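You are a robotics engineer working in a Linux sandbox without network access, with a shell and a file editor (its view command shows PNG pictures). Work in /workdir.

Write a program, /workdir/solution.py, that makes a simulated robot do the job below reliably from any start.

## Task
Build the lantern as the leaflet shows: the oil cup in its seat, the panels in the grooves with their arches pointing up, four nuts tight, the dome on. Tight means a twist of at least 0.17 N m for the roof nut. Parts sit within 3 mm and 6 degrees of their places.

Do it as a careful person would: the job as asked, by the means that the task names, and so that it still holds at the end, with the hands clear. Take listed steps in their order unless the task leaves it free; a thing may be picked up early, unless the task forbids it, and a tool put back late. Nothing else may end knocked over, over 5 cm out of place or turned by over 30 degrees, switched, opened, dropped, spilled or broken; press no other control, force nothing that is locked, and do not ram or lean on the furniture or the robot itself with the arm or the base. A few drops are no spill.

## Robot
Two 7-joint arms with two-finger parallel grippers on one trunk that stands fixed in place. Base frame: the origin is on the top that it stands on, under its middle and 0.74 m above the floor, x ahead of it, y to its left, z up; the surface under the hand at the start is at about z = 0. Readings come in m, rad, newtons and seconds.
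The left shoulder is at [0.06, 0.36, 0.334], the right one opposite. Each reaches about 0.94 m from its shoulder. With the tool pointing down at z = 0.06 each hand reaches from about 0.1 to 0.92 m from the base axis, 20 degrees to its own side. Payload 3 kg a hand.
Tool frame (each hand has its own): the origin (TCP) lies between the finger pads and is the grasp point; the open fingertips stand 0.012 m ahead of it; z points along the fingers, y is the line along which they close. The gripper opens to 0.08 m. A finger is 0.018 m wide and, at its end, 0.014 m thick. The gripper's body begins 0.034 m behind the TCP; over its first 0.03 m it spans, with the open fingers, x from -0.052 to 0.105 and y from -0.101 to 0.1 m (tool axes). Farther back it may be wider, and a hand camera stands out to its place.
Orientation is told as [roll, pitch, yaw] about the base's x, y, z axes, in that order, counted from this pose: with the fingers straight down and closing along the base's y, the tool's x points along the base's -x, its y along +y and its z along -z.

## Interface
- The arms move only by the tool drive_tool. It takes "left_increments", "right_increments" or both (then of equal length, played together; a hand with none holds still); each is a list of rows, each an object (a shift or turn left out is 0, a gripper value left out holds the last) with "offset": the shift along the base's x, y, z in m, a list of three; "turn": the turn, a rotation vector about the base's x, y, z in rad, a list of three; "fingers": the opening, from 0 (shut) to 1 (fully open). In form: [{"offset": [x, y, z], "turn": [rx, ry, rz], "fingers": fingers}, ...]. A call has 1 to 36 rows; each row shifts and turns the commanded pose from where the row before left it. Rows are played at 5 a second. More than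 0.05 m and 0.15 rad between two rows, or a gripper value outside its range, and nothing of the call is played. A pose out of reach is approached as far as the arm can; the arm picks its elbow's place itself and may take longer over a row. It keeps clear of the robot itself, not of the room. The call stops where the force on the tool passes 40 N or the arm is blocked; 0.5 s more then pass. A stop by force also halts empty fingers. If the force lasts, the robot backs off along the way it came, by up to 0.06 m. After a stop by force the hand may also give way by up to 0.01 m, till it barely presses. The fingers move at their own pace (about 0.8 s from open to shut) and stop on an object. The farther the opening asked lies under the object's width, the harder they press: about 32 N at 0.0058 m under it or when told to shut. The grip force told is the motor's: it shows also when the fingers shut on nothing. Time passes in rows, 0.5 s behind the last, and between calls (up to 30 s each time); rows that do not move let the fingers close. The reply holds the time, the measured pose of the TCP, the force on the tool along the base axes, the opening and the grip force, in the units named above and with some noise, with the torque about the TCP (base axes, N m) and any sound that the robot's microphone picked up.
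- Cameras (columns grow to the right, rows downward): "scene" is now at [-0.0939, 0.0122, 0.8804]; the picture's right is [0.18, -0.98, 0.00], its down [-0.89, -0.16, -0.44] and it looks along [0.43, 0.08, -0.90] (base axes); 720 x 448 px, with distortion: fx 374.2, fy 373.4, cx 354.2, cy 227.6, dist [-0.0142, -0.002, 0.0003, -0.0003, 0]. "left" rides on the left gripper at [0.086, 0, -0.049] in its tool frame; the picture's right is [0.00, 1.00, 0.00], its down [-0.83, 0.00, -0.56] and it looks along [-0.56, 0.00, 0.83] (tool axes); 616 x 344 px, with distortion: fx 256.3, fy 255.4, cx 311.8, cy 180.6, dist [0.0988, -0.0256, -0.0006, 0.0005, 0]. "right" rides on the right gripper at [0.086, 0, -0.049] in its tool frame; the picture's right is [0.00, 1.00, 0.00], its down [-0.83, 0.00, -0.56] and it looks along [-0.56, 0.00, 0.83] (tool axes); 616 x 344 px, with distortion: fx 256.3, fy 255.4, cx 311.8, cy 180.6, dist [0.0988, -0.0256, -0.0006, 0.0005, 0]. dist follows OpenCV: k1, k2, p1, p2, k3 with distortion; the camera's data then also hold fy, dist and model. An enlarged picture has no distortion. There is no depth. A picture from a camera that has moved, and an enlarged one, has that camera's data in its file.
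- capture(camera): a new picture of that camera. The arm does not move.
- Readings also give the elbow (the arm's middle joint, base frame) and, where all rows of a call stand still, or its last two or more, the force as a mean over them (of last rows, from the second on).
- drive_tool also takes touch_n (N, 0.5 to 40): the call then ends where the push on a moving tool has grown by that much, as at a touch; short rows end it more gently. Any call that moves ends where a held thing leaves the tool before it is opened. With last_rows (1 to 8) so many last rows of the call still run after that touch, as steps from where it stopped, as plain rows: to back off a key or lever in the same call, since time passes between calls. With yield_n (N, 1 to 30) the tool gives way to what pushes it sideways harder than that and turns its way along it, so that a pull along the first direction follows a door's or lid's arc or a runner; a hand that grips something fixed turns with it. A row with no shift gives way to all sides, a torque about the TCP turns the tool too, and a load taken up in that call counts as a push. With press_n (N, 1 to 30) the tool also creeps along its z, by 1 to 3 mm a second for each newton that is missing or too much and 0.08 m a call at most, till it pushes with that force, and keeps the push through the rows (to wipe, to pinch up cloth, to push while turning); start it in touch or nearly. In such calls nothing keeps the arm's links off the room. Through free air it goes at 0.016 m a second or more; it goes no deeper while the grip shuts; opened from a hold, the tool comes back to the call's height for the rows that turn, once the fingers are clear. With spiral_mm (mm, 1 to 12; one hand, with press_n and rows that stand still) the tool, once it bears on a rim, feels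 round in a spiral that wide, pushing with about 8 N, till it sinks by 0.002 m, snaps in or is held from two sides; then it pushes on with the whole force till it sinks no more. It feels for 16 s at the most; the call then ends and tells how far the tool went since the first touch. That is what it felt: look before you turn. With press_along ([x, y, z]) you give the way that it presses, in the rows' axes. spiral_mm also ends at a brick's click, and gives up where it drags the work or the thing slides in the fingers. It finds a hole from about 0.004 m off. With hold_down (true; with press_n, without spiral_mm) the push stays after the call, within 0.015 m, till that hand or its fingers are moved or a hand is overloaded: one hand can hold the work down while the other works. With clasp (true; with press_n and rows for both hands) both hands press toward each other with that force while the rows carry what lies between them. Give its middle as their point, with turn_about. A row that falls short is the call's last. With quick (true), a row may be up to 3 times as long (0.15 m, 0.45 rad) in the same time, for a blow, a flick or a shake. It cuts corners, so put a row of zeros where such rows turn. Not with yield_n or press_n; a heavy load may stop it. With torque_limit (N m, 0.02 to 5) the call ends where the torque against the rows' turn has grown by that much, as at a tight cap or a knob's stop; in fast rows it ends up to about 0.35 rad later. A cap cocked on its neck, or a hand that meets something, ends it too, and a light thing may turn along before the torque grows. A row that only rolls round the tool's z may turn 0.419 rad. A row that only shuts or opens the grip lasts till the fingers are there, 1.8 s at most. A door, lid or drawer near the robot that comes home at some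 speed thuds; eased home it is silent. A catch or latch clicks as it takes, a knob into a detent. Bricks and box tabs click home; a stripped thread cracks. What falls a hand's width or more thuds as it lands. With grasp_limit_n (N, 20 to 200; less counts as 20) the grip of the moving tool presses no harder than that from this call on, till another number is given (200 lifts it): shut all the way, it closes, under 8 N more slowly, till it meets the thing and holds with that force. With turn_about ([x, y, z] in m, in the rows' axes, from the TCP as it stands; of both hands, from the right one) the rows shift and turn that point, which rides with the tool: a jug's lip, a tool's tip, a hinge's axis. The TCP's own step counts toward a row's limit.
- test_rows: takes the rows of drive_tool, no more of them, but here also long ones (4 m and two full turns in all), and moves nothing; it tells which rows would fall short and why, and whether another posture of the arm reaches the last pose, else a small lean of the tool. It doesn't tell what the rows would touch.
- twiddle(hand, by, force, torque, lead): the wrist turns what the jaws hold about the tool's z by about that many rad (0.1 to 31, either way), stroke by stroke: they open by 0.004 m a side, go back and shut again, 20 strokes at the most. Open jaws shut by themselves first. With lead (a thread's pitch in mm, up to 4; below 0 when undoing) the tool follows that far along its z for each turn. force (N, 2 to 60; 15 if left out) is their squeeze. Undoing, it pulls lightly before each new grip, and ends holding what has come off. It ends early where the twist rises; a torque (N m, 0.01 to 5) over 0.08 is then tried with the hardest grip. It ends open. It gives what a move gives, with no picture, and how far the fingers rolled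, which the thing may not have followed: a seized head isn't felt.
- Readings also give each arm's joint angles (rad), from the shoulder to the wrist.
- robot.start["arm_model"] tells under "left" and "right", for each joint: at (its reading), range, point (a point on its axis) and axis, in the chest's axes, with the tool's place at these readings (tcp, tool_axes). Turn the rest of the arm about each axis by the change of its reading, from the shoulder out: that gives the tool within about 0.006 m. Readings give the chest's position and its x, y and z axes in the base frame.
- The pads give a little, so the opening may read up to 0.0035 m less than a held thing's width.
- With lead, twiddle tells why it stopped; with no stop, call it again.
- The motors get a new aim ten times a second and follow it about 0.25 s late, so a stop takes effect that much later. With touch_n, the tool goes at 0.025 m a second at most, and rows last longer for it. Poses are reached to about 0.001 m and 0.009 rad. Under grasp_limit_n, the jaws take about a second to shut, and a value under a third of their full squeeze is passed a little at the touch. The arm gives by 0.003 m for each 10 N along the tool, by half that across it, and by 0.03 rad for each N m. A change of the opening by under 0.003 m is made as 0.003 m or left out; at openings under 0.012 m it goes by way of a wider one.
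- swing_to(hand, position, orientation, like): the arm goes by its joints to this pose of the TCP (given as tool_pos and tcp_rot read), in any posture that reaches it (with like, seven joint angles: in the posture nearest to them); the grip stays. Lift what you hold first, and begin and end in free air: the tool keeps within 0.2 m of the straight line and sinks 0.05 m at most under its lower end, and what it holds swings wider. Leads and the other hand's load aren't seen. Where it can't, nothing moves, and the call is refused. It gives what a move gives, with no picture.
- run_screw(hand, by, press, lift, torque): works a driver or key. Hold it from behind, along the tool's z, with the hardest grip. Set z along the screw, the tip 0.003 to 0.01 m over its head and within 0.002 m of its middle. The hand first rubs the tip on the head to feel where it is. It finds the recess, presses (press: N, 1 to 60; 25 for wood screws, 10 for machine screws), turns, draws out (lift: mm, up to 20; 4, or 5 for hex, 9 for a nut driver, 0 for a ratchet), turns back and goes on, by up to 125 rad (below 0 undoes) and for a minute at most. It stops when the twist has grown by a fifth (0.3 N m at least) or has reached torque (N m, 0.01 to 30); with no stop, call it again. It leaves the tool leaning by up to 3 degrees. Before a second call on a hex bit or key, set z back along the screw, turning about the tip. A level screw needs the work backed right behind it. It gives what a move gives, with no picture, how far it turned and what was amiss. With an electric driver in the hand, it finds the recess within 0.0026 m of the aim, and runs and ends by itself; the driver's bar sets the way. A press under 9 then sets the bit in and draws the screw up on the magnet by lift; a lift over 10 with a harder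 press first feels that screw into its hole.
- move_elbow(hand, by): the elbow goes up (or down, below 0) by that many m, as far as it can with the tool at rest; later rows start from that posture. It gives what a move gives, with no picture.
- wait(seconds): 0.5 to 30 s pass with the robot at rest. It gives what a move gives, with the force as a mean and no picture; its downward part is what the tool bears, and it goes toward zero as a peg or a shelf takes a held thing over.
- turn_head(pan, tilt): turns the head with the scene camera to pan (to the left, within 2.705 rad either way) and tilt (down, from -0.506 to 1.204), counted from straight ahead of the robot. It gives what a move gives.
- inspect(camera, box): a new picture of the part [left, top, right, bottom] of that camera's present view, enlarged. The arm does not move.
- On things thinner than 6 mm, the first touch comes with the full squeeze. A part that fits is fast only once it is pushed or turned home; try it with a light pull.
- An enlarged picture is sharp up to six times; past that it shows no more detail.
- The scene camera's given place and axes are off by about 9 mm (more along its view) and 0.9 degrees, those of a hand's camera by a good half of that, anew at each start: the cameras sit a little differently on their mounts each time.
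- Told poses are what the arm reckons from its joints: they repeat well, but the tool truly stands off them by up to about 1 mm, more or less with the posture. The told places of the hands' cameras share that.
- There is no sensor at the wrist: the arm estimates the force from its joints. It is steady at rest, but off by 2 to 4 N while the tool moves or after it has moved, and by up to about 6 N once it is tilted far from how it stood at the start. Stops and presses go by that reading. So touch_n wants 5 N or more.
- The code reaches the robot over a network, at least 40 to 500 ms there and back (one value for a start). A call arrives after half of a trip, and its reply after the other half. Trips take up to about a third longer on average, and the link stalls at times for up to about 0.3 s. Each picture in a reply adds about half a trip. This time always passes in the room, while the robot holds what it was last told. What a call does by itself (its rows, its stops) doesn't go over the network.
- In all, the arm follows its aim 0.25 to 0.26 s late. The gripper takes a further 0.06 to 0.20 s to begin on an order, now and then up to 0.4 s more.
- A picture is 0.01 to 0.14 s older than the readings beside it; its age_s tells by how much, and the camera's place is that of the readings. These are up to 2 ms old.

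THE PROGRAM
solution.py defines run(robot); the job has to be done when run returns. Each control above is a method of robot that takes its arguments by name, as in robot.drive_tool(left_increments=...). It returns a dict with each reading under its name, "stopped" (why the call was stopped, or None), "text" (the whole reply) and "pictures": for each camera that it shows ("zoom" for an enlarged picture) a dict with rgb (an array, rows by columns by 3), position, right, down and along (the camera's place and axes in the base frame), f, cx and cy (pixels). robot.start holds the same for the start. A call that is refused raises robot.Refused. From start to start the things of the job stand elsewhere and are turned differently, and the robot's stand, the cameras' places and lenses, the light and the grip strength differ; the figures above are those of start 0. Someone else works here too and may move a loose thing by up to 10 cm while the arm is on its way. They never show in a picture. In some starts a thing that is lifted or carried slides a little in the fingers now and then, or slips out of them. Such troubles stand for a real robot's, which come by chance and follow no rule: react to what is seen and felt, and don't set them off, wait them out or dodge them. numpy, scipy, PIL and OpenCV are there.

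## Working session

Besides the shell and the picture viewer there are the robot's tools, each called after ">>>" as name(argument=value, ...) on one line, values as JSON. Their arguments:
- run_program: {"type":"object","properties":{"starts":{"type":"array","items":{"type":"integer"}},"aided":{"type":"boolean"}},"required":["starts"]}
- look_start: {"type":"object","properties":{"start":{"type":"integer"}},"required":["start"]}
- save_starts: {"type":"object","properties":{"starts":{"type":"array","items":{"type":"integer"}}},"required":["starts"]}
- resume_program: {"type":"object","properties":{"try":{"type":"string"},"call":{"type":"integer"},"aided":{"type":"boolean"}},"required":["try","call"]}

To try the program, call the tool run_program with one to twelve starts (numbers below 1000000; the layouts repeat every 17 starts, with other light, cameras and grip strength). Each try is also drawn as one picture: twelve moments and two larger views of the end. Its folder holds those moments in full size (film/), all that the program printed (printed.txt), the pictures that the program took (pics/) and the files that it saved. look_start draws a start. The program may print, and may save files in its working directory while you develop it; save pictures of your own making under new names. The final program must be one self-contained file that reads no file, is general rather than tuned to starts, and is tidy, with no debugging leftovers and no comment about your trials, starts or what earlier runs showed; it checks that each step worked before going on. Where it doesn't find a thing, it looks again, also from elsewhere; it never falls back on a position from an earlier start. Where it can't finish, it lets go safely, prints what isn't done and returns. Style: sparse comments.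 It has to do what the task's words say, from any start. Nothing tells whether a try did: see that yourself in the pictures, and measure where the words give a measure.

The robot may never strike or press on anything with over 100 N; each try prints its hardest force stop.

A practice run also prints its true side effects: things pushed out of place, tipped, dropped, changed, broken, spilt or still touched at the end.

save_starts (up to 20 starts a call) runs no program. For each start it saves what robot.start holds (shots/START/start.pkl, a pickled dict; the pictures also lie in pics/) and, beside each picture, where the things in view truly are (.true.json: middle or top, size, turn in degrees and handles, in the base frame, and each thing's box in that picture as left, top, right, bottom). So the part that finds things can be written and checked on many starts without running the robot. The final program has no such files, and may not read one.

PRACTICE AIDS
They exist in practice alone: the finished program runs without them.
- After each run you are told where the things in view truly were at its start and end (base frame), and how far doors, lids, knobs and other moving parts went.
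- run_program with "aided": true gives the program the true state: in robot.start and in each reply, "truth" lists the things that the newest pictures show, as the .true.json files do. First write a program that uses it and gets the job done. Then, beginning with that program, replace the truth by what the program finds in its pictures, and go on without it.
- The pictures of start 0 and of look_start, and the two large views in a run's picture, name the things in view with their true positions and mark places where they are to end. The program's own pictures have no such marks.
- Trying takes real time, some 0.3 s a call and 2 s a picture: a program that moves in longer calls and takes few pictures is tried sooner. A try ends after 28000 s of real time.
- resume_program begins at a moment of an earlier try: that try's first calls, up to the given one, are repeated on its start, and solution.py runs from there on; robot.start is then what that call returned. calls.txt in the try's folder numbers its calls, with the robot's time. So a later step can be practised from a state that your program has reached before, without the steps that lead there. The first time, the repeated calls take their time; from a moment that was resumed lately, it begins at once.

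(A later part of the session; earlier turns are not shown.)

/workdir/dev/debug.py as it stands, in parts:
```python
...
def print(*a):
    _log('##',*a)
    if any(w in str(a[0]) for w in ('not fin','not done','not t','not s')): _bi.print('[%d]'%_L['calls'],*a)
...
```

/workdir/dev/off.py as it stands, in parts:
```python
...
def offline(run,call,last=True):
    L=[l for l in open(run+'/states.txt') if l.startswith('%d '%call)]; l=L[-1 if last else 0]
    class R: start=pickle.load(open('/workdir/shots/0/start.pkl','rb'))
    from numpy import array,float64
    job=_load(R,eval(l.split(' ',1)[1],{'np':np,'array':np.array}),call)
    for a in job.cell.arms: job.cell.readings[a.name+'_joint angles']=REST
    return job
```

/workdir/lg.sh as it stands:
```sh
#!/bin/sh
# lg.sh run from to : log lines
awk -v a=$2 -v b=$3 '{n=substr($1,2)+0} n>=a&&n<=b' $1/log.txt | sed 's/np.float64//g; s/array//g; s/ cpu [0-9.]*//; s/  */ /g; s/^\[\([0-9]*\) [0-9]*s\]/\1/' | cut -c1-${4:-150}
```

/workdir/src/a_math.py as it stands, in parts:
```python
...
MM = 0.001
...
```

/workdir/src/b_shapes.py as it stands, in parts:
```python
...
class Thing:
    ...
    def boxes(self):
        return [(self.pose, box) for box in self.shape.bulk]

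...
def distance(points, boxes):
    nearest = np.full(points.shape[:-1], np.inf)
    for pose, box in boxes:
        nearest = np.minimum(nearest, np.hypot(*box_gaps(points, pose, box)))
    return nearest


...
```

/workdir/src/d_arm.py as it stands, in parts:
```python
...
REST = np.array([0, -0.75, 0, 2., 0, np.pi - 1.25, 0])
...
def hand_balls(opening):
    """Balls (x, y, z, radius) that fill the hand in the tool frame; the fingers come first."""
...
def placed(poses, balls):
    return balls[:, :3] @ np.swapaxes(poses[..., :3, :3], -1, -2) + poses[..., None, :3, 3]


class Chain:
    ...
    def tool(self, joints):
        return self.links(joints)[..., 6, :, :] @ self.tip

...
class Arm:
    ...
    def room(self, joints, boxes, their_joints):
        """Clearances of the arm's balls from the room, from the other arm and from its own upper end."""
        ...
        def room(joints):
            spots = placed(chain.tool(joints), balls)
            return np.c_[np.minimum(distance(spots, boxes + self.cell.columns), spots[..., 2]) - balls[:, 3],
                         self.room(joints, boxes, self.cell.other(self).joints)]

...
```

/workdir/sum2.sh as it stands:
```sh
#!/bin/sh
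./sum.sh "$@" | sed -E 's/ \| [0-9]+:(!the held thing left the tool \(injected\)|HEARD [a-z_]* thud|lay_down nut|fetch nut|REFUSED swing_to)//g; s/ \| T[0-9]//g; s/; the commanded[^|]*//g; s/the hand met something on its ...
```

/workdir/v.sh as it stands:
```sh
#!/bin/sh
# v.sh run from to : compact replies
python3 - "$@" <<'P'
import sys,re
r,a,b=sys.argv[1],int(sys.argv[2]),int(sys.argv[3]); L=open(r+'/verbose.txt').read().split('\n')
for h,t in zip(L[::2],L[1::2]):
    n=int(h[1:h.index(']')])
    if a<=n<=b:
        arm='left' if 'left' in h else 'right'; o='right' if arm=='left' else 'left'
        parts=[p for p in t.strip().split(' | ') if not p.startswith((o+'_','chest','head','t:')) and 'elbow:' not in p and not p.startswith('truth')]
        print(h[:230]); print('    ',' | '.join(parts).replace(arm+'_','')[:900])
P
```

```bash
cd /workdir && ./lg.sh runs/053_start113 304 304 150 | grep "merit" | sort -k3 -r | head -8;  ./lg.sh runs/053_start113 381 575 150 | grep -v "fit v.* \(nut\|base\|roof\)\|merit\|post\*\|panel\*" | head -100; grep -n "def squared" -A8 src/b_shapes.py; grep -n "def resting" -A16 src/b_shapes.py
```

```text
304 merit 0.65 (0.55 0.20) [412. 38. 59.] tilt 47 err [-6.8 -8.6 7.7] -0.2 tilt 46.5/47
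304 merit 0.53 (0.43 0.20) [414. 41. 55.] tilt 133 err [-4.9 -6.4 4.3] 90.6 tilt 132.9/47
304 merit 0.47 (0.39 0.15) [410. 32. 72.] tilt 47 err [ -9.3 -15.1 20.9] -139.6 tilt 47.0/47
304 merit 0.47 (0.37 0.20) [414. 40. 56.] tilt 133 err [-5.2 -6.8 4.6] 90.3 tilt 132.9/47
304 merit 0.44 (0.34 0.20) [415. 41. 54.] tilt 133 err [-4.4 -5.7 3.2] 90.0 tilt 132.9/47
304 merit 0.44 (0.33 0.20) [414. 41. 55.] tilt 133 err [-4.8 -6.2 3.9] 90.0 tilt 132.8/47
304 merit 0.43 (0.33 0.20) [415. 41. 54.] tilt 133 err [-4.4 -5.7 3.3] 90.0 tilt 132.8/47
304 merit 0.42 (0.32 0.20) [414. 40. 55.] tilt 133 err [-5.1 -6.7 4.2] 90.4 tilt 132.7/47
389 ## post left [-0.2 -0.8 -1.2] [-2.6 0.7 -0.9]
389 release left post base 
393 fit v393 post 0.77 mv [-0. -0.3 0. ] [-0.2 0.2 0.4] err [ 0.2 0.7 -0.5] 0.4 tilt 0.3/0
393 fit v393 post 0.58 mv [ 0.2 -0.1 -4.7] [0. 0. 0.] err [0.2 0.7 1.8] 0.1 tilt 0.0/0
393 fit v393 post 0.78 mv [-0.1 -0.2 0. ] [-0.4 -0. 0.1] err [-0.7 0.8 -0.5] 0.1 tilt 0.4/0
393 fit v393 post 0.79 mv [-0.1 -0.3 0. ] [-0.4 -0. 0.1] err [-0.7 0.8 -0.5] 0.1 tilt 0.4/0
393 fit v393 post 0.32 mv [ 0.1 -0.3 0. ] [ 0.3 0.3 -0.4] err [-3.8 -4.2 39.5] -0.4 tilt 0.4/90
393 fit v393 post 0.31 mv [-0.1 -0. 0. ] [-0.1 1.1 -0.2] err [-3.1 -3.5 39.5] -0.1 tilt 1.1/90
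393 fit v393 post 0.76 mv [-0. -0.3 0. ] [-0.2 0.2 0.3] err [ 0.2 0.7 -0.5] 0.3 tilt 0.3/0
393 fit v393 post 0.76 mv [-0.1 -0.3 0. ] [-0.2 0.2 0.3] err [ 0.2 0.7 -0.5] 0.3 tilt 0.3/0
393 choose ('post', 0.48, 'left', ([ 0.61, -0.07, 0.03, 2.45, 0.01, 0.77, -1.57]), 'pinch 0 tilt 0')
393 approach post 
397 fit v397 post 0.68 mv [ 0.2 -0.3 0. ] [-0.3 0.3 0.1] err [ 0.3 0.7 -0.5] 0.6 tilt 0.7/0
397 choose ('post', 2.54, 'right', ([ 0.09, 0.26, 1.27, 2.28, -0.09, 0.71, -1.13]), 'pinch 0 tilt 12')
397 approach post 
402 fit v402 post rack 0.81 mv [ 0. -0. 0.] [0. 0. 0.] 
402 fit v402 post rack 0.81 mv [ 0. -0. 0.] [0. 0. 0.] 
404 fit v404 post 0.78 mv [-0. -0. 0.] [0.4 0.6 0.1] err [ 0.4 -0.3 -0.5] 0.3 tilt 0.7/0
404 take post 
414 insert right post 
423 ## post left [ 0.1 0. -0.2] [ 0.4 -2.9 1.9]
423 release right post base 
427 fit v427 post 0.84 mv [-0.5 0.6 -0. ] [-0.3 -0.5 -0.4] err [-0.9 1. -0.5] -0.1 tilt 0.6/0
427 fit v427 post 0.70 mv [ 0.1 0.2 -3.9] [0. 0. 0.] err [0.2 0.2 2.6] 0.3 tilt 0.0/0
427 fit v427 post 0.78 mv [ 0. -0.2 0. ] [-0. -0.7 -0.2] err [-1.7 0.4 -0.5] 0.1 tilt 0.7/0
427 fit v427 post 0.79 mv [ 0.3 -0.2 0. ] [-0. -0.8 -0.2] err [-1.6 0.4 -0.5] 0.1 tilt 0.8/0
427 fit v427 post 0.17 mv [0.1 0.3 0. ] [-0.4 0.1 -0.6] err [-4.3 -3.4 39.5] -0.3 tilt 0.4/90
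427 fit v427 post 0.18 mv [ 0. -0. 0.] [ 0.3 1.4 -0.5] err [-3.1 -4.4 39.5] -0.2 tilt 1.4/90
427 fit v427 post 0.76 mv [-0.1 0.1 0. ] [ 0.1 0.1 -0.7] err [-0.7 0.5 -0.5] -0.4 tilt 0.2/0
427 fit v427 post 0.76 mv [-0.2 0.2 0. ] [ 0.2 0.2 -0.6] err [-0.7 0.5 -0.5] -0.3 tilt 0.2/0
427 fit v427 post 0.84 mv [-0.5 0.6 -0. ] [-0.3 -0.5 -0.4] err [-0.9 1. -0.5] -0.1 tilt 0.6/0
427 fit v427 post 0.84 mv [-0.3 0.5 -0. ] [-0.4 -0.6 -0.4] err [-0.9 1. -0.5] -0.1 tilt 0.7/0
427 choose ('panel', 0.47, 'right', ([ 1.02, 0.49, 0.07, 1.75, -0.04, 0.9 , -0.17]), 'pinch 0 tilt 0')
427 approach panel 
430 fit v430 panel rack 0.82 mv [ 0.4 -0.6 0. ] [ 0. 0. -0.1] 
430 fit v430 panel rack 0.82 mv [ 0.4 -0.6 0. ] [ 0. 0. -0.1] 
432 fit v432 panel 0.81 mv [-0.4 -0.4 -0. ] [ 0.7 2.5 -0.2] err [-1.3 -0.7 -0.6] 0.0 tilt 2.6/2
432 take panel 
441 insert right panel 
446 fit v446 post 0.72 mv [ 0. 0.2 -0. ] [ 0.1 -0.2 -1. ] err [-1. 0.8 -0.5] -0.1 tilt 0.5/0
446 fit v446 post 0.88 mv [ 0. -0.3 0. ] [-0.1 -0.3 -0.5] err [-1.9 1.1 -0.5] 0.0 tilt 0.3/0
451 ## panel left [-0.1 -0.3 -1. ] [ 0.3 -1.9 -0.8]
451 release right panel base 
455 fit v455 panel 0.95 mv [ 0. 0. -0.] [-0.1 0.1 0.2] err [-0.4 0.5 -0.5] -0.4 tilt 0.1/1
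455 fit v455 panel 0.89 mv [0.1 0.1 0.1] [0. 0. 0.] err [-0.4 0.5 6.6] -0.6 tilt 0.0/1
455 fit v455 panel 0.83 mv [ 0.1 0.1 -0.1] [0. 0. 0.] err [-0.4 0.5 14.4] -0.6 tilt 0.0/1
455 fit v455 panel 0.76 mv [ 0.1 0.1 -1.6] [0. 0. 0.] err [-0.5 0.5 20.9] -0.6 tilt 0.0/1
455 fit v455 panel 0.64 mv [ 0. 0. -1.9] [0. 0. 0.] err [-0.5 0.4 28.6] -0.6 tilt 0.0/1
455 fit v455 panel 0.56 mv [ 0. 0. -2.2] [0. 0. 0.] err [-0.5 0.4 36.3] -0.6 tilt 0.0/1
455 fit v455 post 0.80 mv [-0. -0.1 0. ] [-0.1 -0.4 0.4] err [-1.8 1.2 -0.5] 0.5 tilt 0.4/0
455 fit v455 post 0.81 mv [ 0.1 -0.2 0. ] [-0.1 -0.4 0.4] err [-1.7 1.2 -0.5] 0.5 tilt 0.4/0
455 fit v455 post 0.19 mv [-1. 0.5 -0. ] [-0.2 -0.2 0.6] err [-6.1 -2.6 39.5] 0.7 tilt 0.3/90
455 fit v455 post 0.28 mv [-0.5 0.3 0. ] [-7.1 -1.1 -0. ] err [-6.4 4.2 39. ] 0.4 tilt 7.2/90
455 fit v455 post 0.74 mv [ 0.4 -0. 0. ] [-0.1 -0.2 -1.4] err [-0.6 1.3 -0.5] -1.3 tilt 0.2/0
455 fit v455 post 0.74 mv [ 0.5 -0. 0. ] [-0.1 -0.2 -1.4] err [-0.6 1.3 -0.5] -1.3 tilt 0.2/0
455 fit v455 post 0.84 mv [-0.7 -0. 0. ] [-0.5 -0.1 -1.8] err [-1.3 1.2 -0.5] -1.7 tilt 0.5/0
455 fit v455 post 0.84 mv [-0.7 -0.2 -0. ] [-0.6 -0.2 -1.8] err [-1.3 1.2 -0.5] -1.7 tilt 0.6/0
455 choose ('panel', 0.46, 'right', ([ 1.08, 0.52, -0.07, 1.71, 0.04, 0.92, -0.28]), 'pinch 0 tilt 0')
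455 approach panel 
458 fit v458 panel rack 0.83 mv [ 0.2 -0. 0. ] [ 0. 0. -0.1] 
458 fit v458 panel rack 0.83 mv [ 0.2 -0. 0. ] [ 0. 0. -0.1] 
460 fit v460 panel 0.79 mv [-0.7 -0.5 -0. ] [ 0.8 2.5 -0.1] err [-1.1 -1.4 -0.6] -0.0 tilt 2.7/3
460 take panel 
469 insert right panel 
474 fit v474 post 0.67 mv [-0.1 0.1 -0. ] [ 0.1 0.2 -0. ] err [-0.6 -0.7 -0.5] 0.0 tilt 0.4/0
474 fit v474 post 0.80 mv [-0.3 0.1 -0. ] [0.4 0. 0.3] err [-1.6 -1.2 -0.5] 0.3 tilt 0.4/0
479 ## panel left [ 0.5 -0.1 0.3] [ 0. -0.3 -0.6]
479 release right panel base 
483 fit v483 panel 0.82 mv [ 0.1 -0.1 -0. ] [0.1 0.2 0.5] err [-0.7 0.3 -0.5] 0.0 tilt 0.2/0
483 fit v483 panel 0.72 mv [ 0.2 -0.2 -0.9] [0. 0. 0.] err [-0.7 0.3 5.6] -0.5 tilt 0.0/0
483 fit v483 panel 0.71 mv [ 0.1 -0.1 -0.3] [0. 0. 0.] err [-0.8 0.4 14.2] -0.5 tilt 0.0/0
483 fit v483 panel 0.67 mv [ 0.1 -0.1 -2.2] [0. 0. 0.] err [-0.8 0.4 20.3] -0.5 tilt 0.0/0
483 fit v483 panel 0.59 mv [ 0.1 -0.1 -1.9] [0. 0. 0.] err [-0.8 0.4 28.6] -0.5 tilt 0.0/0
483 fit v483 panel 0.56 mv [ 0.1 -0.1 -1.8] [0. 0. 0.] err [-0.8 0.4 36.7] -0.5 tilt 0.0/0
483 fit v483 post 0.76 mv [-0.1 -0. 0. ] [ 0.3 -0.3 -0. ] err [-1.5 -0.6 -0.5] 0.4 tilt 0.4/0
483 fit v483 post 0.76 mv [0.1 0.3 0. ] [ 0.5 -0.4 -0.1] err [-1.4 -0.5 -0.5] 0.4 tilt 0.6/0
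483 fit v483 post 0.24 mv [-0.5 0.5 -0. ] [-0.2 -0.8 -1.9] err [-5.9 -4.7 39.5] -1.4 tilt 0.9/90
483 fit v483 post 0.15 mv [-0.7 0. -0. ] [ 1.3 -8.3 1.4] err [-13.4 -6.7 38.9] 1.6 tilt 8.4/90
483 fit v483 post 0.80 mv [ 0.4 0.3 -0. ] [ 0.1 0.1 -0.8] err [-0.3 -0.5 -0.5] -0.3 tilt 0.1/0
483 fit v483 post 0.80 mv [ 0.4 0.3 -0. ] [ 0.1 0.1 -0.8] err [-0.3 -0.5 -0.5] -0.3 tilt 0.1/0
483 fit v483 post 0.64 mv [-0.8 0.7 -0. ] [-0.1 -0.3 -0.9] err [-0.8 -0.2 -0.5] -0.4 tilt 0.3/0
483 fit v483 post 0.63 mv [-0.7 0.7 -0. ] [-0.1 -0.3 -1. ] err [-0.8 -0.3 -0.5] -0.5 tilt 0.3/0
483 choose ('panel', 0.46, 'right', ([ 0.97, 0.55, -0.01, 1.65, 0.01, 0.94, -0.32]), 'pinch 0 tilt 0')
483 approach panel 
486 fit v486 panel rack 0.86 mv [0. 0.5 0. ] [ 0. 0. -0.] 
486 fit v486 panel rack 0.86 mv [0. 0.5 0. ] [ 0. 0. -0.] 
488 fit v488 panel 0.77 mv [-0.7 -0.7 -0. ] [ 0.8 2.6 -0.1] err [-0.7 -0.8 -0.6] 0.0 tilt 2.7/3
488 take panel 
496 insert right panel 
501 fit v501 post 0.69 mv [ 0.2 0. -0. ] [-0.1 -0. -0.1] err [ 0. 0.7 -0.5] -0.2 tilt 0.6/0
501 fit v501 post 0.43 mv [-0.3 0.2 -0. ] [-0.1 0. -3.8] err [-4.5 -3.9 39.5] -3.3 tilt 0.1/90
506 ## panel left [ 0.4 0.3 -0. ] [-0.8 -2.4 -0.3]
506 release right panel base 
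510 fit v510 panel 0.93 mv [-0.1 0.1 -0. ] [-0. -0.1 -0.2] err [ 0.6 2. -11.5] 0.0 tilt 0.1/1
510 fit v510 panel 0.87 mv [-0.2 0.1 -0.7] [0. 0. 0.] err [ 0.6 2. -5.2] 0.2 tilt 0.0/1
510 fit v510 panel 0.86 mv [-0.2 0.1 -3. ] [0. 0. 0.] err [0.6 2. 0.5] 0.2 tilt 0.0/1
510 fit v510 panel 0.70 mv [-0.1 0.1 -1.5] [0. 0. 0.] err [ 0.7 1.9 10. ] 0.2 tilt 0.0/1
510 fit v510 panel 0.58 mv [-0.1 0. -2. ] [0. 0. 0.] err [ 0.7 1.9 17.5] 0.2 tilt 0.0/1
510 fit v510 panel 0.49 mv [-0. -0. -2.3] [0. 0. 0.] err [ 0.8 1.9 25.2] 0.2 tilt 0.0/1
510 fit v510 post 0.73 mv [-0.4 -0.4 0. ] [-0.2 0.1 -1.8] err [-1.4 1.1 -0.5] -1.3 tilt 0.2/0
171:def squared(place):
172-    """A place in the tool frame, corrected so that the part's faces lie flat on the pads."""
173-    normal = place[:3, np.abs(place[1, :3]).argmax()]
174-    place = spin(*np.cross(normal * np.sign(normal[1]), [0, 1, 0])) @ place
175-    return shift(y=-place[1, 3]) @ place
176-
177-
178-def resting(thing):
179-    """The rest pose on the table that a part is nearly in, if any."""
178:def resting(thing):
179-    """The rest pose on the table that a part is nearly in, if any."""
180-    for rest in RESTS[thing.kind]:
181-        pose = lying(thing, rest) if abs(rest[2, 2]) < 0.99 else thing.pose
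182-        way, turn = gap(pose, levelled(pose, rest))
183-        if norm(way) < 0.004 and norm(turn) < 0.12:
184-            return levelled(pose, rest)
185-
186-
187-def vacant(places, holder, thing):
188-    """Those of a holder's places that no other thing of this kind takes."""
189-    others = [other for other in holder.load if other.kind == thing.kind and other is not thing]
190-    return [place for place in places if all(norm((place - other.place)[:2, 3]) > 0.02 for other in others)]
191-
192-
193-def cloud(things):
194-    return np.vstack([apply(thing.pose, thing.shape.points) for thing in things])
```

```bash
cd /workdir && sed -n '/^class Search/,$p' src/c_vision.py; sed -n '/    def align/,/    def identify/p' src/c_vision.py
```

```text
class Search:
    """Finds a fallen part, however it lies, in several views of one place."""

    def __init__(self, views, thing, known):
        self.views, self.thing, self.known, self.maps = views, thing, known, []
        shape = thing.shape
        self.middle = (shape.points.min(0) + shape.points.max(0)) / 2
        lengths = norm(shape.edges[:, 1] - shape.edges[:, 0], axis=1)
        index, part = spread_over(lengths, 400 if thing.kind in ROUND else 80)
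        edges, self.sharp = shape.edges[index].astype(np.float32), shape.sharp[index]
        self.points = (edges[:, 0] + part[:, None] * (edges[:, 1] - edges[:, 0]) - self.middle).astype(np.float32)
        self.ways, self.normals = unit(edges[:, 1] - edges[:, 0]), edges[:, 2:]
        hull = ConvexHull(shape.points)
        corners = shape.points[hull.simplices] - self.middle
        index, _ = spread_over(norm(np.cross(*(corners[:, 1:] - corners[:, :1]).swapaxes(0, 1)), axis=1), 120)
        self.skin = np.einsum('nk,nkd->nd', RANDOM.dirichlet([1, 1, 1], len(index)), corners[index]).astype(np.float32)
        self.facing = hull.equations[index, :3].astype(np.float32)
        for view in views:
            pixels = 0.004 * view.scale(view.ground(view.size / 2))
            explained = np.zeros(view.size[::-1], bool)
            explained[tuple(view.project(view.contour(known, count=4000)[0]).round().astype(int).T[::-1])] = True
            explained = grow(explained, 0.3 * pixels + 1) | grow(view.outline(view.fingers), pixels)
            evidence, (brass, _) = view.evidence(known), view.masks()
            body = np.minimum(1.5 * evidence, -0.5 * ~(brass | view.outline(known + view.fingers)))
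            body[grow(grow(evidence > 0, 0.6 * pixels), -0.6 * pixels)] = 1
            self.maps.append((np.dstack([view.grain(0) * ~explained[..., None], body]).astype(np.float32), explained))

    def score(self, axes, middles, sigma):
        """How well edges and body agree with the pictures, blurred by sigma, for many poses."""
        total, some = 0, slice(None, None, 1 + 2 * (sigma > 0.0045 and len(self.points) > 100))
        for view, (image, _) in zip(self.views, self.maps):
            pixels = max(1., sigma * view.scale(middles.mean(0)))
            turn = (axes.swapaxes(1, 2) @ view.pose[:3, :3]).astype(np.float32)
            place = ((middles - view.pose[:3, 3]) @ view.pose[:3, :3]).astype(np.float32)[:, None]

            def sample(points, layers, outside=0):
                local = points @ turn + place
                flat = local[..., :2] / np.maximum(local[..., 2:], 0.01)
                spots = (flat * view.focal + view.centre).astype(np.float32)
                return flat, cv2.remap(layers, spots, None, cv2.INTER_LINEAR, borderValue=outside)

            points = self.points[some]
            flat, values = sample(points, blur(image[..., :2], pixels) * np.float32(0.8 * pixels))
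            ways = self.ways[some] @ turn
            dx, dy = np.moveaxis(ways[..., :2] - flat * ways[..., 2:], 2, 0)
            eye = -(place @ turn.swapaxes(1, 2))[:, 0]
            a, b = (eye @ normal.T > np.sum(normal * points, 1) for normal in self.normals[some].swapaxes(0, 1))
            length = np.hypot(dx, dy) + 1e-6
            seen = np.where(self.sharp[some], a | b, a ^ b) * length
            agree = ((dy * dy - dx * dx) * values[..., 0] - 2 * dx * dy * values[..., 1]) / length ** 2
            total += np.sum(seen * agree.clip(-1, 1), 1) / (seen.sum(1) + 1)
            covered = sample(self.skin, blur(image[..., 2], 0.6 * pixels), -0.5)[1]
            total += 2 * np.mean(covered * np.abs(unit(eye) @ self.facing.T), 1)
        return total

    def likeliest(self, poses):
        return poses[self.score(poses[:, :3, :3], (poses @ shift(*self.middle))[:, :3, 3], 0.002).argmax()]

    def likely_spots(self, spot, count, doubt):
        """Places near the spot where the views show something new, or, with the weight doubt, can't tell."""
        spots = np.r_[spot[:2], 0] + RANDOM.normal(0, 0.06, (60000, 3))
        spots[:, 2], weights = abs(spots[:, 2]), 1e-9
        for view, (image, _) in zip(self.views, self.maps):
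            pixels = view.project(spots)
            columns, rows = np.clip(pixels, 0, view.size - 1).astype(int).T
            weights *= np.interp(image[rows, columns, 2], [-1, 0, 1], [0.003, doubt, 1]) * (0.02 + view.shows(pixels))
        return RANDOM.choice(spots, count, p=weights / weights.sum()) + RANDOM.normal(0, 0.004, (count, 3))

    def scatter(self, middles, boxes):
        """Random ways to lie at these places, on the table or on other things."""
        count, rests = len(middles), np.array(RESTS[self.thing.kind])[:, :3, :3]
        spreads = RANDOM.choice([0, 0.1, 0.3, 1.2], count)[:, None]
        yaws = Rotation.from_rotvec(RANDOM.uniform(0, 2 * np.pi, (count, 1)) * [0, 0, 1])
        leans = Rotation.from_rotvec(spreads * RANDOM.normal(size=(count, 3)))
        axes = (yaws * leans).as_matrix() @ RANDOM.choice(rests, count)
        points = self.skin[::3] @ axes.swapaxes(1, 2) + middles[:, None]
        rises = height(points, boxes) - points[..., 2]
        lowest = rises[np.arange(count), points[..., 2].argmin(1)]
        return axes, middles + np.outer(np.where(np.arange(count) % 2, lowest, rises.max(1)), [0, 0, 1])

    def candidates(self, spot, boxes):
        """A few distinct poses that fit the pictures."""
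        found, levers = [], np.sqrt(np.sum(self.points ** 2, 1)[:, None] - self.points ** 2).max(0)
        for doubt in (0.01, 0.1, 1):
            axes, middles = self.scatter(self.likely_spots(spot, 12000, doubt), boxes)
            for sigma in MM * np.array([6, 5, 4, 3, 2.5, 2, 1.5, 1.2, 1, 0.8]):
                sunk = np.maximum(-(self.points @ axes[:, 2].T + middles[:, 2]).min(0) - 0.002, 0)
                order = np.argsort(100 * sunk - self.score(axes, middles, sigma))
                niches = np.c_[middles / 0.012, 1.5 * axes[:, :, 2]].round()[order]
                best = order[np.sort(np.unique(niches, axis=0, return_index=True)[1])[:int(1.5e4 * sigma)]]
                leaders = [frame(middles[k], axes[k].T) @ shift(*-self.middle) for k in best[:4]]
                best = np.tile(np.r_[best, order[:15]], (30, 1))
                steps = sigma * RANDOM.normal(size=(*best.shape, 6)) * RANDOM.uniform(0.2, 1.5, (*best.shape, 1))
                steps[0] = 0
                best, steps = best.ravel(), steps.reshape(-1, 6)
                axes = axes[best] @ Rotation.from_rotvec(steps[:, 3:] / levers).as_matrix()
                middles = middles[best] + steps[:, :3]
            found += leaders
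        return found

    def merit(self, pose, play):
        """Fits the part within this play of a pose; tells how well the pictures show it there."""
        thing, turn = self.thing, play / np.abs(self.points).max()
        thing.move(pose)
        for view in self.views * 2:
            spread = np.array([play] * 3 + [turn] * 2 + [turn * (thing.kind not in ROUND)])
            axes = thing.pose @ shift(*self.middle)
            move, _ = view.align(*view.contour([thing], self.known, 250), axes, spread, False)
            thing.move(move @ thing.pose)
        weights, covered, union = [np.zeros(60)], 0, 30
        for view, (image, explained) in zip(self.views, self.maps):
            points, ways = view.contour([thing], self.known, 2000)
            if len(points):
                pixels, normals, _ = view.motion(points, ways, SAME, np.zeros(6))
                error, weight = view.snap(pixels, normals, 2)
                fresh = ~explained[tuple(pixels.round().astype(int).T[::-1])]
                weights.append((weight * np.exp(-(error / 1.5) ** 2))[fresh])
                mask = view.outline([thing])
                near = grow(mask, 0.008 * view.scale(thing.pose[:3, 3]))
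                covered += image[..., 2][mask].sum()
                union += np.sum(mask | near & (image[..., 2] > 0))
        self.parts = np.concatenate(weights).mean(), covered / union  # dev
        return np.concatenate(weights).mean() + 0.5 * covered / union + 0.1 * (resting(thing) is not None)


def turn_right_way(views, thing, known):
    """Swaps head and foot of a post or panel if its marks say so; tells whether they did."""
    kind, flips = MARKS[thing.kind]
    others, votes = [*{*known, thing}], np.array([0.02, 0])
    for (k, flip), view in product(enumerate(flips), views):
        marks = Thing(kind, thing.pose @ flip)
        points, ways = view.contour([marks], others)
        support = view.align(points, ways, marks.pose, MM * np.array([0.5, 0.5, 1, 0, 0, 0]))[1]
        votes[k] += (support - 0.33) * np.clip(len(points) / 70 - 0.5, 0, 1)
    thing.move(thing.pose @ flips[votes.argmax()])
    print('votes', votes.round(2))  # dev
    return votes.argmax() > 0


def find_grooves(view, post):
    """Turns a post by quarters till its grooves lie as the notches in its top; tells whether it had to."""
    votes = np.zeros(4)
    for k, side in enumerate(turns(4)):
        points, ways = view.dots(apply(post.pose @ side, NOTCH_EDGES), 100)
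        seen = ~view.hidden(points, [post])
        if seen.sum() > 0.6 * len(points):
            pixels, normals, _ = view.motion(points[seen], ways[seen], SAME, np.zeros(6))
            votes[k] = np.mean(view.snap(pixels, normals, max(1.5, 0.5 * MM * view.scale(points[0])))[1] ** 5) - 0.6
    quarter = np.argmax(votes + np.roll(votes, -1) + [0.1, 0, 0, 0])
    post.move(post.pose @ turns(4)[quarter])
    return quarter > 0
    def align(self, points, ways, axes, spread, search=True):
        """The move that lays a contour on the picture, and the share of it that finds an edge.

        The spread bounds the shifts along and the turns about the given axes.
        """
        if len(points) < 30:
            return SAME, 0.
        state = self.search(*self.motion(points, ways, axes, spread)) if search else np.zeros(6)
        grain = max(1., 0.15 * MM * self.scale(points.mean(0)))
        for window in (3, 3, 2, 2, 2, 0):
            move = axes @ shift(*(state * spread)[:3]) @ spin(*(state * spread)[3:]) @ inv(axes)
            if window:
                pixels, normals, rates = self.motion(apply(move, points), ways @ move[:3, :3].T, axes, spread)
                error, weight = self.snap(pixels, normals, window * grain)
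                weight = weight * self.shows(pixels) * np.exp(-(error / (0.7 * window * grain)) ** 2)
                rows = np.einsum('nd,ndk->nk', normals, rates)
                prior = 20 * grain ** 2
                state = state + np.linalg.solve(rows.T * weight @ rows + prior * np.eye(6),
                                                rows.T @ (weight * error) - prior * state)
        return move, float(weight.mean())

    def fit(self, thing, axes, spread, others=()):
        """Moves the thing to where the picture shows it; tells how well it fits there."""
        things = [member for member in thing.family() if member is thing or thing.kind != 'panel rack']
        others = [other for other in {*others, *thing.family()} if other not in things]
        for search in (True, False):
            move, support = self.align(*self.contour(things, others), axes, np.array(spread), search)
            thing.move(move @ thing.pose)
            axes = move @ axes
        return support

    def evidence(self, known):
        """1 where the picture shows a part that is not a known one, -1 where the table, else 0."""
        brass, table = self.masks()
        margin = 2 + 0.003 * self.scale(self.ground(self.size / 2))
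        return (brass & ~grow(self.outline(known), margin)) - table.astype(np.float32) * ~self.outline(self.fingers)

    def blobs(self, known):
        """Bounds, middle and size in square metres of the unexplained things on the table."""
        evidence = self.evidence(known)
        count, labels, stats, middles = cv2.connectedComponentsWithStats(grow(evidence > 0, 1).astype(np.uint8))
        for label in 1 + np.argsort(-stats[1:, 4]):
            area = stats[label, 4] / self.scale(self.ground(middles[label], 0.015)) ** 2
            around = grow(labels == label, 6) & ~grow(labels == label, 2) if area > 2e-4 else None
            if around is not None and np.mean(evidence[around] < 0) > 0.35:
                yield np.array([stats[label, :2], stats[label, :2] + stats[label, 2:4]]), middles[label], area

    def match(self, thing, middle, evidence, scale, pad):
        """Slides a thing over the table to where its outline covers the most of a blob."""
        centre = cloud(thing.family()).mean(0)
        for _ in range(2):
            step = self.ground(middle, centre[2]) - centre
            thing.move(shift(*step) @ thing.pose)
            centre = centre + step
            mask = self.outline(thing.family(), scale, pad)
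            left, top, width, height = cv2.boundingRect(grow(mask, 3).astype(np.uint8))
            if not mask.any():
                return -np.inf
            stencil = (1.5 * mask - 0.5 * grow(mask, 3))[top:top + height, left:left + width]
            score = cv2.matchTemplate(evidence, stencil.astype(np.float32), cv2.TM_CCORR)
            rows, columns = np.indices(score.shape)
            score[np.hypot(rows - top, columns - left) > 40] = -np.inf
            _, best, _, (column, row) = cv2.minMaxLoc(score)
            middle = middle + np.array([column - left, row - top]) / scale
        thing.move(shift(*(self.ground(middle, centre[2]) - centre)) @ thing.pose)
        return best

    def identify(self, middle, wanted, known):
```

```bash
cd /workdir && ./sum2.sh runs/053_start116 runs/053_start122 runs/053_start108| cut -c1-1500; ./lg.sh runs/053_start116 20 48 150 | grep -v "merit" | head -30; ./v.sh runs/053_start116 30 36 | cut -c1-420
```

```text
== runs/053_start116
26:drag | 34:STOP drive_tool stopped in row 3 (left hand): the force on the tool passed its limit at 40 | 45:!the nut is not where it was | 48:seek nut | 94:!met the nut | 120:seek nut | 507:nut 7.1 | 671:STOP twiddle the jaws are shut, and hold nothingtwiddle the jaws are shut, and hold nothing | 675:!the nut is not seen in its place | 678:seek nut | 777:clear_round nut | 777:rake nut | 785:seek nut | 924:END cpu 496.294484936
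== runs/053_start122
36:!stopped (right hand): the held thing left the tool | 41:seek nut | 153:!stopped (left hand): the held thing left the tool | 158:seek nut | 316:!stopped in row 4 (right hand): the held thing left the tool | 321:seek post | 361:post 10.0 | felt -0.8 | 371:!the post has its grooves on other sides | 747:!the dome is not where it was | 750:seek dome | 795:END cpu 229.576356636
== runs/053_start108
37:lay_down nut | 81:seek nut | 121:seek nut | 217:!stopped in row 2 (left hand): the held thing left the tool | 222:seek nut | 614:!stopped (left hand): the held thing left the tool | 619:seek nut | 699:!stopped (right hand): the held thing left the tool | 704:seek nut | 960:END cpu 271.354966651
23 identify v23 post rack 112.09 post rack 90.06 at [0.16 0.11 0. ] 
24 identify v24 base 110.01 base 109.91 at [ 0.18 -0.18 0. ] err [-3.2 -0.9 0. ] 0.2 tilt 0.0/0
26 map_room ((0.745), (0.52), (-0.875), [(([ 0.54, -0.43]), -5)])
26 choose ('post', 4.57, 'right', ([0.82, 0.48, 0.4 , 1.81, 0.6 , 1.49, 0.79]), 'pinch 0 tilt 55')
26 choose ('post', 3.88, 'left', ([ 0.1 , -0.64, 0.62, 2.88, 0.83, 1.6 , 0.38]), 'pinch 0 tilt 46')
26 choose ('post', 2.96, 'left', ([ 0.59, -0.67, 0.68, 2.83, 0.39, 1.12, -0.47]), 'pinch 0 tilt 12')
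26 choose ('post', inf)
26 choose ('post', 4.31, 'right', ([0.86, 0.48, 0.36, 1.8 , 0.62, 1.5 , 0.78]), 'pinch 0 tilt 55')
26 choose ('post', 3.38, 'left', ([ 0.15, -0.62, 0.58, 2.88, 0.82, 1.58, 0.4 ]), 'pinch 0 tilt 46')
26 choose ('post', 2.57, 'left', ([ 0.46, -0.75, 0.82, 2.82, 0.5 , 1.17, -0.56]), 'pinch 0 tilt 12')
26 choose ('post', 1.96, 'left', ([ 1.02, -0.37, 0.23, 2.7 , 0.06, 1.02, -3.32]), 'pinch 0 tilt 12')
26 choose ('panel', 0.71, 'left', ([ 0.64, 0.13, -0.01, 2.29, 0. , 0.72, -0.95]), 'pinch 0 tilt 0')
26 choose ('panel', 0.71, 'left', ([ 0.61, 0.21, -0.02, 2.18, 0.01, 0.75, -0.99]), 'pinch 0 tilt 0')
26 choose ('panel', 0.71, 'left', ([ 0.65, 0.3 , -0.1 , 2.05, 0.04, 0.79, -1.06]), 'pinch 0 tilt 0')
26 choose ('panel', inf)
26 ## site [ 0.07 -0.02 -0. ] inf 0.36414372141268825 0
26 choose ('post', 4.31, 'right', ([0.88, 0.48, 0.34, 1.8 , 0.62, 1.5 , 0.77]), 'pinch 0 tilt 55')
26 choose ('post', 3.31, 'right', ([1.04, 0.19, 0.18, 2.1 , 0.52, 1.26, 0.75]), 'pinch 0 tilt 36')
26 choose ('post', 2.41, 'left', ([ 0.57, -0.68, 0.7 , 2.83, 0.41, 1.12, -0.48]), 'pinch 0 tilt 12')
26 choose ('post', 2.02, 'left', ([ 0.83, -0.24, 0.43, 2.55, 0.05, 1.23, -0.17]), 'pinch 0 tilt 24')
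26 choose ('panel', 0.71, 'left', ([ 0.64, 0.13, -0.01, 2.29, 0. , 0.72, -0.95]), 'pinch 0 tilt 0')
26 choose ('panel', 0.71, 'left', ([ 0.55, 0.21, 0.04, 2.18, -0.01, 0.75, -0.98]), 'pinch 0 tilt 0')
26 choose ('panel', 0.71, 'left', ([ 0.49, 0.3 , 0.07, 2.05, -0.03, 0.79, -1.01]), 'pinch 0 tilt 0')
26 choose ('panel', 2.64, 'left', ([ 0.77, 0.62, -0.13, 1.55, -0.42, 1.4 , -0.77]), 'pinch 0 tilt 36')
26 ## site [0.07 0.01 0. ] 20.716206072614487 0.5285653007508219 1
26 choose ('post', 4.32, 'right', ([0.88, 0.47, 0.33, 1.8 , 0.63, 1.5 , 0.77]), 'pinch 0 tilt 55')
26 choose ('post', 3.27, 'right', ([0.81, 0.13, 0.48, 2.19, 0.35, 1.07, 0.88]), 'pinch 0 tilt 24')
26 choose ('post', 2.73, 'left', ([ 1.09, -0.39, 0.15, 2.71, 0. , 1.24, -3.28]), 'pinch 0 tilt 24')
26 choose ('post', 1.7, 'left', ([ 0.68, -0.43, 0.58, 2.69, 0.23, 1.04, -0.31]), 'pinch 0 tilt 12')
26 choose ('panel', 0.71, 'left', ([ 0.67, 0.13, -0.04, 2.29, 0.01, 0.72, -0.95]), 'pinch 0 tilt 0')
[31] drive_tool {'left_increments': '2 rows sum [  4.86   0.16 -55.  ] [-0.1  -0.09  0.14] [0.5499999999999999]'} 
     tool_pos: [0.1847, -0.1817, 0.0406] | tcp_rot: [0.0, 0.206, 2.309] | contact_force: [0.4, -0.4, -0.1] | wrist_torque: [-0.04, 0.06, 0.08] | opening: 0.044 | grasp_force: 0.0 | joint angles: [0.602, 0.693, 0.674, 2.169, -1.232, 0.496, -1.723] | left joints allow a turn about the tool's z of: [1.92, -5.236]
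[33] drive_tool {'left_increments': '1 rows sum [-0.08 -0.16 -4.6 ] [-0.15 -0.13  0.14] []'} 
     tool_pos: [0.1847, -0.1815, 0.0358] | tcp_rot: [-0.003, 0.215, 2.307] | contact_force: [1.3, -0.7, 0.2] | wrist_torque: [0.03, 0.12, 0.18] | opening: 0.044 | grasp_force: 0.1 | joint angles: [0.616, 0.7, 0.658, 2.164, -1.258, 0.49, -1.7] | left joints allow a turn about the tool's z of: [1.92, -5.236]
[34] drive_tool {'left_increments': '3 rows sum [ -0.08  -0.36 -10.3 ] [0.12 0.34 0.21] []', 'touch_n': 7} 
     tool_pos: [0.1846, -0.1821, 0.0273] | tcp_rot: [0.0, 0.206, 2.318] | contact_force: [-0.7, 0.1, 0.2] | wrist_torque: [-0.07, -0.08, 0.08] | opening: 0.044 | grasp_force: 0.0 | joint angles: [0.627, 0.724, 0.646, 2.15, -1.267, 0.489, -1.689] | left joints allow a turn about the tool's z of: [1.92, -5.236] | stops so far: 1, the hardest at 40 N | stopped in row 3 (left hand): the force on the tool passed its limit
[35] drive_tool {'left_increments': '1 rows sum [0 0 0] [0. 0. 0.] [0.3875]'} 
     tool_pos: [0.1848, -0.1824, 0.0272] | tcp_rot: [0.0, 0.206, 2.316] | contact_force: [-0.3, -0.2, 0.1] | mean force: [-0.42, -0.35, 0.14] | wrist_torque: [-0.08, -0.1, 0.08] | opening: 0.031 | grasp_force: 0.0 | joint angles: [0.627, 0.724, 0.646, 2.149, -1.267, 0.489, -1.689] | left joints allow a turn about the tool's z of: [1.92, -5.236] | stops so far: 1, the hardest at 40 N
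[36] drive_tool {'left_increments': '17 rows sum [96.23 87.4   0.  ] [0. 0. 0.] []'} 
     tool_pos: [0.2807, -0.0967, 0.0274] | tcp_rot: [0.004, 0.207, 2.316] | contact_force: [-3.4, -2.5, 1.4] | wrist_torque: [-0.17, -0.28, 0.22] | opening: 0.0315 | grasp_force: 1.3 | joint angles: [0.407, 0.618, 0.567, 2.306, -1.339, 0.328, -1.822] | left joints allow a turn about the tool's z of: [1.745, -5.76] | stops so far: 1, the hardest at 40 N
```

```bash
cd /workdir && cat show.py | head -30; ls runs/053_start113/pics | sed -n '95,135p' | grep png | tr '\n' ' '; cat dev/off.py
```

```text
import sys,pickle,cv2,numpy as np
run=sys.argv[1]; ids=[int(a) for a in sys.argv[3:]]; cols=int(sys.argv[2]); f=open(run+'/views.pkl','rb'); ims={}; k=3/cols if cols<3 else 1
C=[(255,0,0),(0,255,0),(0,255,255),(255,0,255)]; n={}
while 1:
    try: e=pickle.load(f)
    except Exception: break
    if e.get('id') in ids:
        im=cv2.imdecode(e['pic']['rgb'],1); im=cv2.resize((255*(im/255)**.85).astype(np.uint8),None,fx=k,fy=k,interpolation=cv2.INTER_CUBIC); cv2.putText(im,str(e['id']),(3,14),0,.5,(255,255,0)); ims[e['id']]=im; n[e['id']]=0
    if e.get('fit') in ims:
        for u in e['dots']: cv2.circle(ims[e['fit']],tuple(((u+.5)*k*16-8).astype(int)),11,C[n[e['fit']]%4],-1,cv2.LINE_AA,4)
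        n[e['fit']]+=1
L=[ims[i] for i in ids if i in ims]; L+=[L[0]*0]*(-len(L)%cols)
cv2.imwrite('v/a.png',np.vstack([np.hstack(L[i:i+cols]) for i in range(0,len(L),cols)])[...,::-1])
160_zoom.png 171_zoom.png 176_zoom.png 180_zoom.png 182_zoom.png 192_zoom.png 197_zoom.png 199_zoom.png 201_zoom.png 212_zoom.png 218_zoom.png 220_zoom.png 222_zoom.png 232_zoom.png 235_zoom.png 236_zoom.png 244_zoom.png 250_zoom.png 252_zoom.png 263_zoom.png import os; os.environ['OMP_NUM_THREADS']=os.environ['OPENBLAS_NUM_THREADS']='1'
exec(open('/workdir/dev/lib.py').read())
os.chdir('/tmp'); exec(open('/workdir/dev/debug.py').read()); import builtins; print=builtins.print; os.chdir('/workdir')
def offline(run,call,last=True):
    L=[l for l in open(run+'/states.txt') if l.startswith('%d '%call)]; l=L[-1 if last else 0]
    class R: start=pickle.load(open('/workdir/shots/0/start.pkl','rb'))
    from numpy import array,float64
    job=_load(R,eval(l.split(' ',1)[1],{'np':np,'array':np.array}),call)
    for a in job.cell.arms: job.cell.readings[a.name+'_joint angles']=REST
    return job
```

```bash
cd /workdir && cat > /tmp/t.py <<'P'
exec(open('/workdir/dev/off.py').read())
import subprocess
calls=[int(l.split()[0]) for l in open('runs/053_start116/states.txt')]; print(calls[:6])
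job=offline('runs/053_start116',calls[0]); c=job.cell; arm=c.arms[0]
j=np.array([0.627, 0.724, 0.646, 2.15, -1.267, 0.489, -1.689]); T=arm.chain.tool(j); print(T.round(3))
r=arm.room(j,c.boxes([job.base]),REST); print((np.sort(r)[:6]/MM).round(),np.argsort(r)[:6],len(r))
b=hand_balls(.044); sp=placed(T,b); print(((distance(sp,c.boxes([job.base]))-b[:,3])/MM).round()); print(((distance(sp,c.columns)-b[:,3])/MM).round())
print(job.base.shape.bulk)
P
python3 /tmp/t.py; grep -n "'base'" -B1 -A6 src/b_shapes.py | head -40; grep -h "drag" runs/*/log.txt | wc -l; grep -l "drag" runs/*/log.txt | while read f; do d=$(dirname $f); n=$(grep -m1 " drag" $f | cut -d' ' -f1); echo $d $(./v.sh $d $((n+5)) $((n+10)) | grep -A1 touch_n | grep -o "tool_pos[^|]*\|tcp_rot[^|]*\|stops so far[^|]*\|stopped.*" | tr '\n' ' ' | cut -c1-170); done
```

```text
[26, 40, 40, 45, 67, 87]
[[ 0.66 -0.73  0.14  0.18]
 [-0.72 -0.68 -0.15 -0.18]
 [ 0.2   0.   -0.98  0.03]
 [ 0.    0.    0.    1.  ]]
[20. 21. 39. 52. 52. 54.] [82 87 81 73 30 86] 92
[113. 110. 111. 110. 160. 158. 161. 168.  94. 102. 113. 126. 140. 156. 167. 171. 176. 102. 118. 140. 158. 163. 119. 127. 132. 131.]
[137. 136. 137. 143.  80.  79.  77.  69. 181. 161. 140. 120.  99.  79.  59.  39.  20. 158. 123.  89.  54.  21.  99.  91.  90. 113.]
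[[0.06 0.06 0.01 0.   0.01]
 [0.01 0.01 0.01 0.   0.02]]
54-SHAPES = {
55:    'base': Shape(slab(oblong(55, 55, 6.4), 2.5, 13),
56-                  (circle(), [(14.7, 13), (14.7, 18), (12.4, 18), (12.4, 13)], SAME),
57-                  *[pit(oblong(), 4.75, 13, 10, *corner) for corner in CORNERS],
58-                  bulk=[(55, 55, 7, 0, 13), (15, 15, 15, 0, 18)]),
59-    'cup': Shape((circle(), [(0, 0), (8.5, 0), (10.9, 1.6), (10.9, 7.2), (18.7, 13.9), (20, 26.4), (17.7, 26.4),
60-                             (17, 15)], SAME), bulk=[(20, 20, 20, 0, 30)]),
61-    'post': Shape(FOOT, slab(GROOVED, 11, 103), STUD, bulk=[(7, 7, 0, 0, 103), (3, 3, 3, 0, 115)]),
15
runs/027_start9
runs/033_start14
runs/034_start1
runs/034_start14
runs/037_start52
runs/039_start65
runs/041_start69
runs/046_start82
runs/046_start86
runs/052_start103
runs/052_start99
runs/053_start116
runs/053_start120bash: [30: arithmetic syntax error: operand expected (error token is "[30")
bash: [22: arithmetic syntax error: operand expected (error token is "[22")
bash: [37: arithmetic syntax error: operand expected (error token is "[37")
bash: [22: arithmetic syntax error: operand expected (error token is "[22")
bash: [37: arithmetic syntax error: operand expected (error token is "[37")
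bash: [23: arithmetic syntax error: operand expected (error token is "[23")
bash: [37: arithmetic syntax error: operand expected (error token is "[37")
bash: [23: arithmetic syntax error: operand expected (error token is "[23")
bash: [40: arithmetic syntax error: operand expected (error token is "[40")
bash: [37: arithmetic syntax error: operand expected (error token is "[37")
bash: [29: arithmetic syntax error: operand expected (error token is "[29")
bash: [26: arithmetic syntax error: operand expected (error token is "[26")
bash: [59: arithmetic syntax error: operand expected (error token is "[59")
```

```bash
cd /workdir && grep -l "drag" runs/*/log.txt | while read f; do d=$(dirname $f); n=$(grep -m1 " drag" $f | cut -d' ' -f1 | tr -d '[]'); echo $d $(./v.sh $d $((n+4)) $((n+12)) | grep -A1 touch_n | head -2 | grep -o "tool_pos[^|]*\|tcp_rot[^|]*\|contact_f[^|]*\|stops so far[^|]*\|stopped.*" | tr '\n' ' ' | cut -c1-190); done; python3 show.py runs/053_start116 1 30
```

```text
runs/027_start9
runs/033_start14 tool_pos: [0.1826, -0.1816, 0.0254] tcp_rot: [0.004, 0.004, 2.32] contact_force: [-0.5, 1.3, 2.0]
runs/034_start1 tool_pos: [0.6119, 0.3218, 0.0254] tcp_rot: [0.004, 0.0, 1.482] contact_force: [-0.8, 0.4, -1.9]
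runs/034_start14 tool_pos: [0.1831, -0.1821, 0.0254] tcp_rot: [-0.002, 0.0, 2.313] contact_force: [-0.4, 0.9, 1.5]
runs/037_start52 tool_pos: [0.6097, 0.3248, 0.0261] tcp_rot: [0.0, 0.001, -0.62] contact_force: [-1.0, -1.1, 0.5]
runs/039_start65
runs/041_start69 tool_pos: [0.6108, 0.3228, 0.0255] tcp_rot: [0.004, -0.002, 1.464] contact_force: [-0.5, -1.5, 1.6]
runs/046_start82 tool_pos: [0.1824, -0.1801, 0.0255] tcp_rot: [0.003, -0.005, -0.841] contact_force: [0.4, -0.7, 1.1] stopped in row 3 (left hand): the force on the tool changed by as much as was asked; t
runs/046_start86 tool_pos: [0.6096, 0.3247, 0.0253] tcp_rot: [-0.002, 0.004, -1.141] contact_force: [-1.0, 0.6, 3.4]
runs/052_start103 tool_pos: [0.6097, 0.3241, 0.0254] tcp_rot: [-0.004, 0.002, -1.14] contact_force: [-0.9, -1.1, 1.5]
runs/052_start99
runs/053_start116 tool_pos: [0.1846, -0.1821, 0.0273] tcp_rot: [0.0, 0.206, 2.318] contact_force: [-0.7, 0.1, 0.2] stops so far: 1, the hardest at 40 N stopped in row 3 (left hand): the force on the tool
runs/053_start120 tool_pos: [0.6098, 0.3243, 0.0258] tcp_rot: [0.003, 0.0, -1.136] contact_force: [-0.5, -0.4, -0.2]
```

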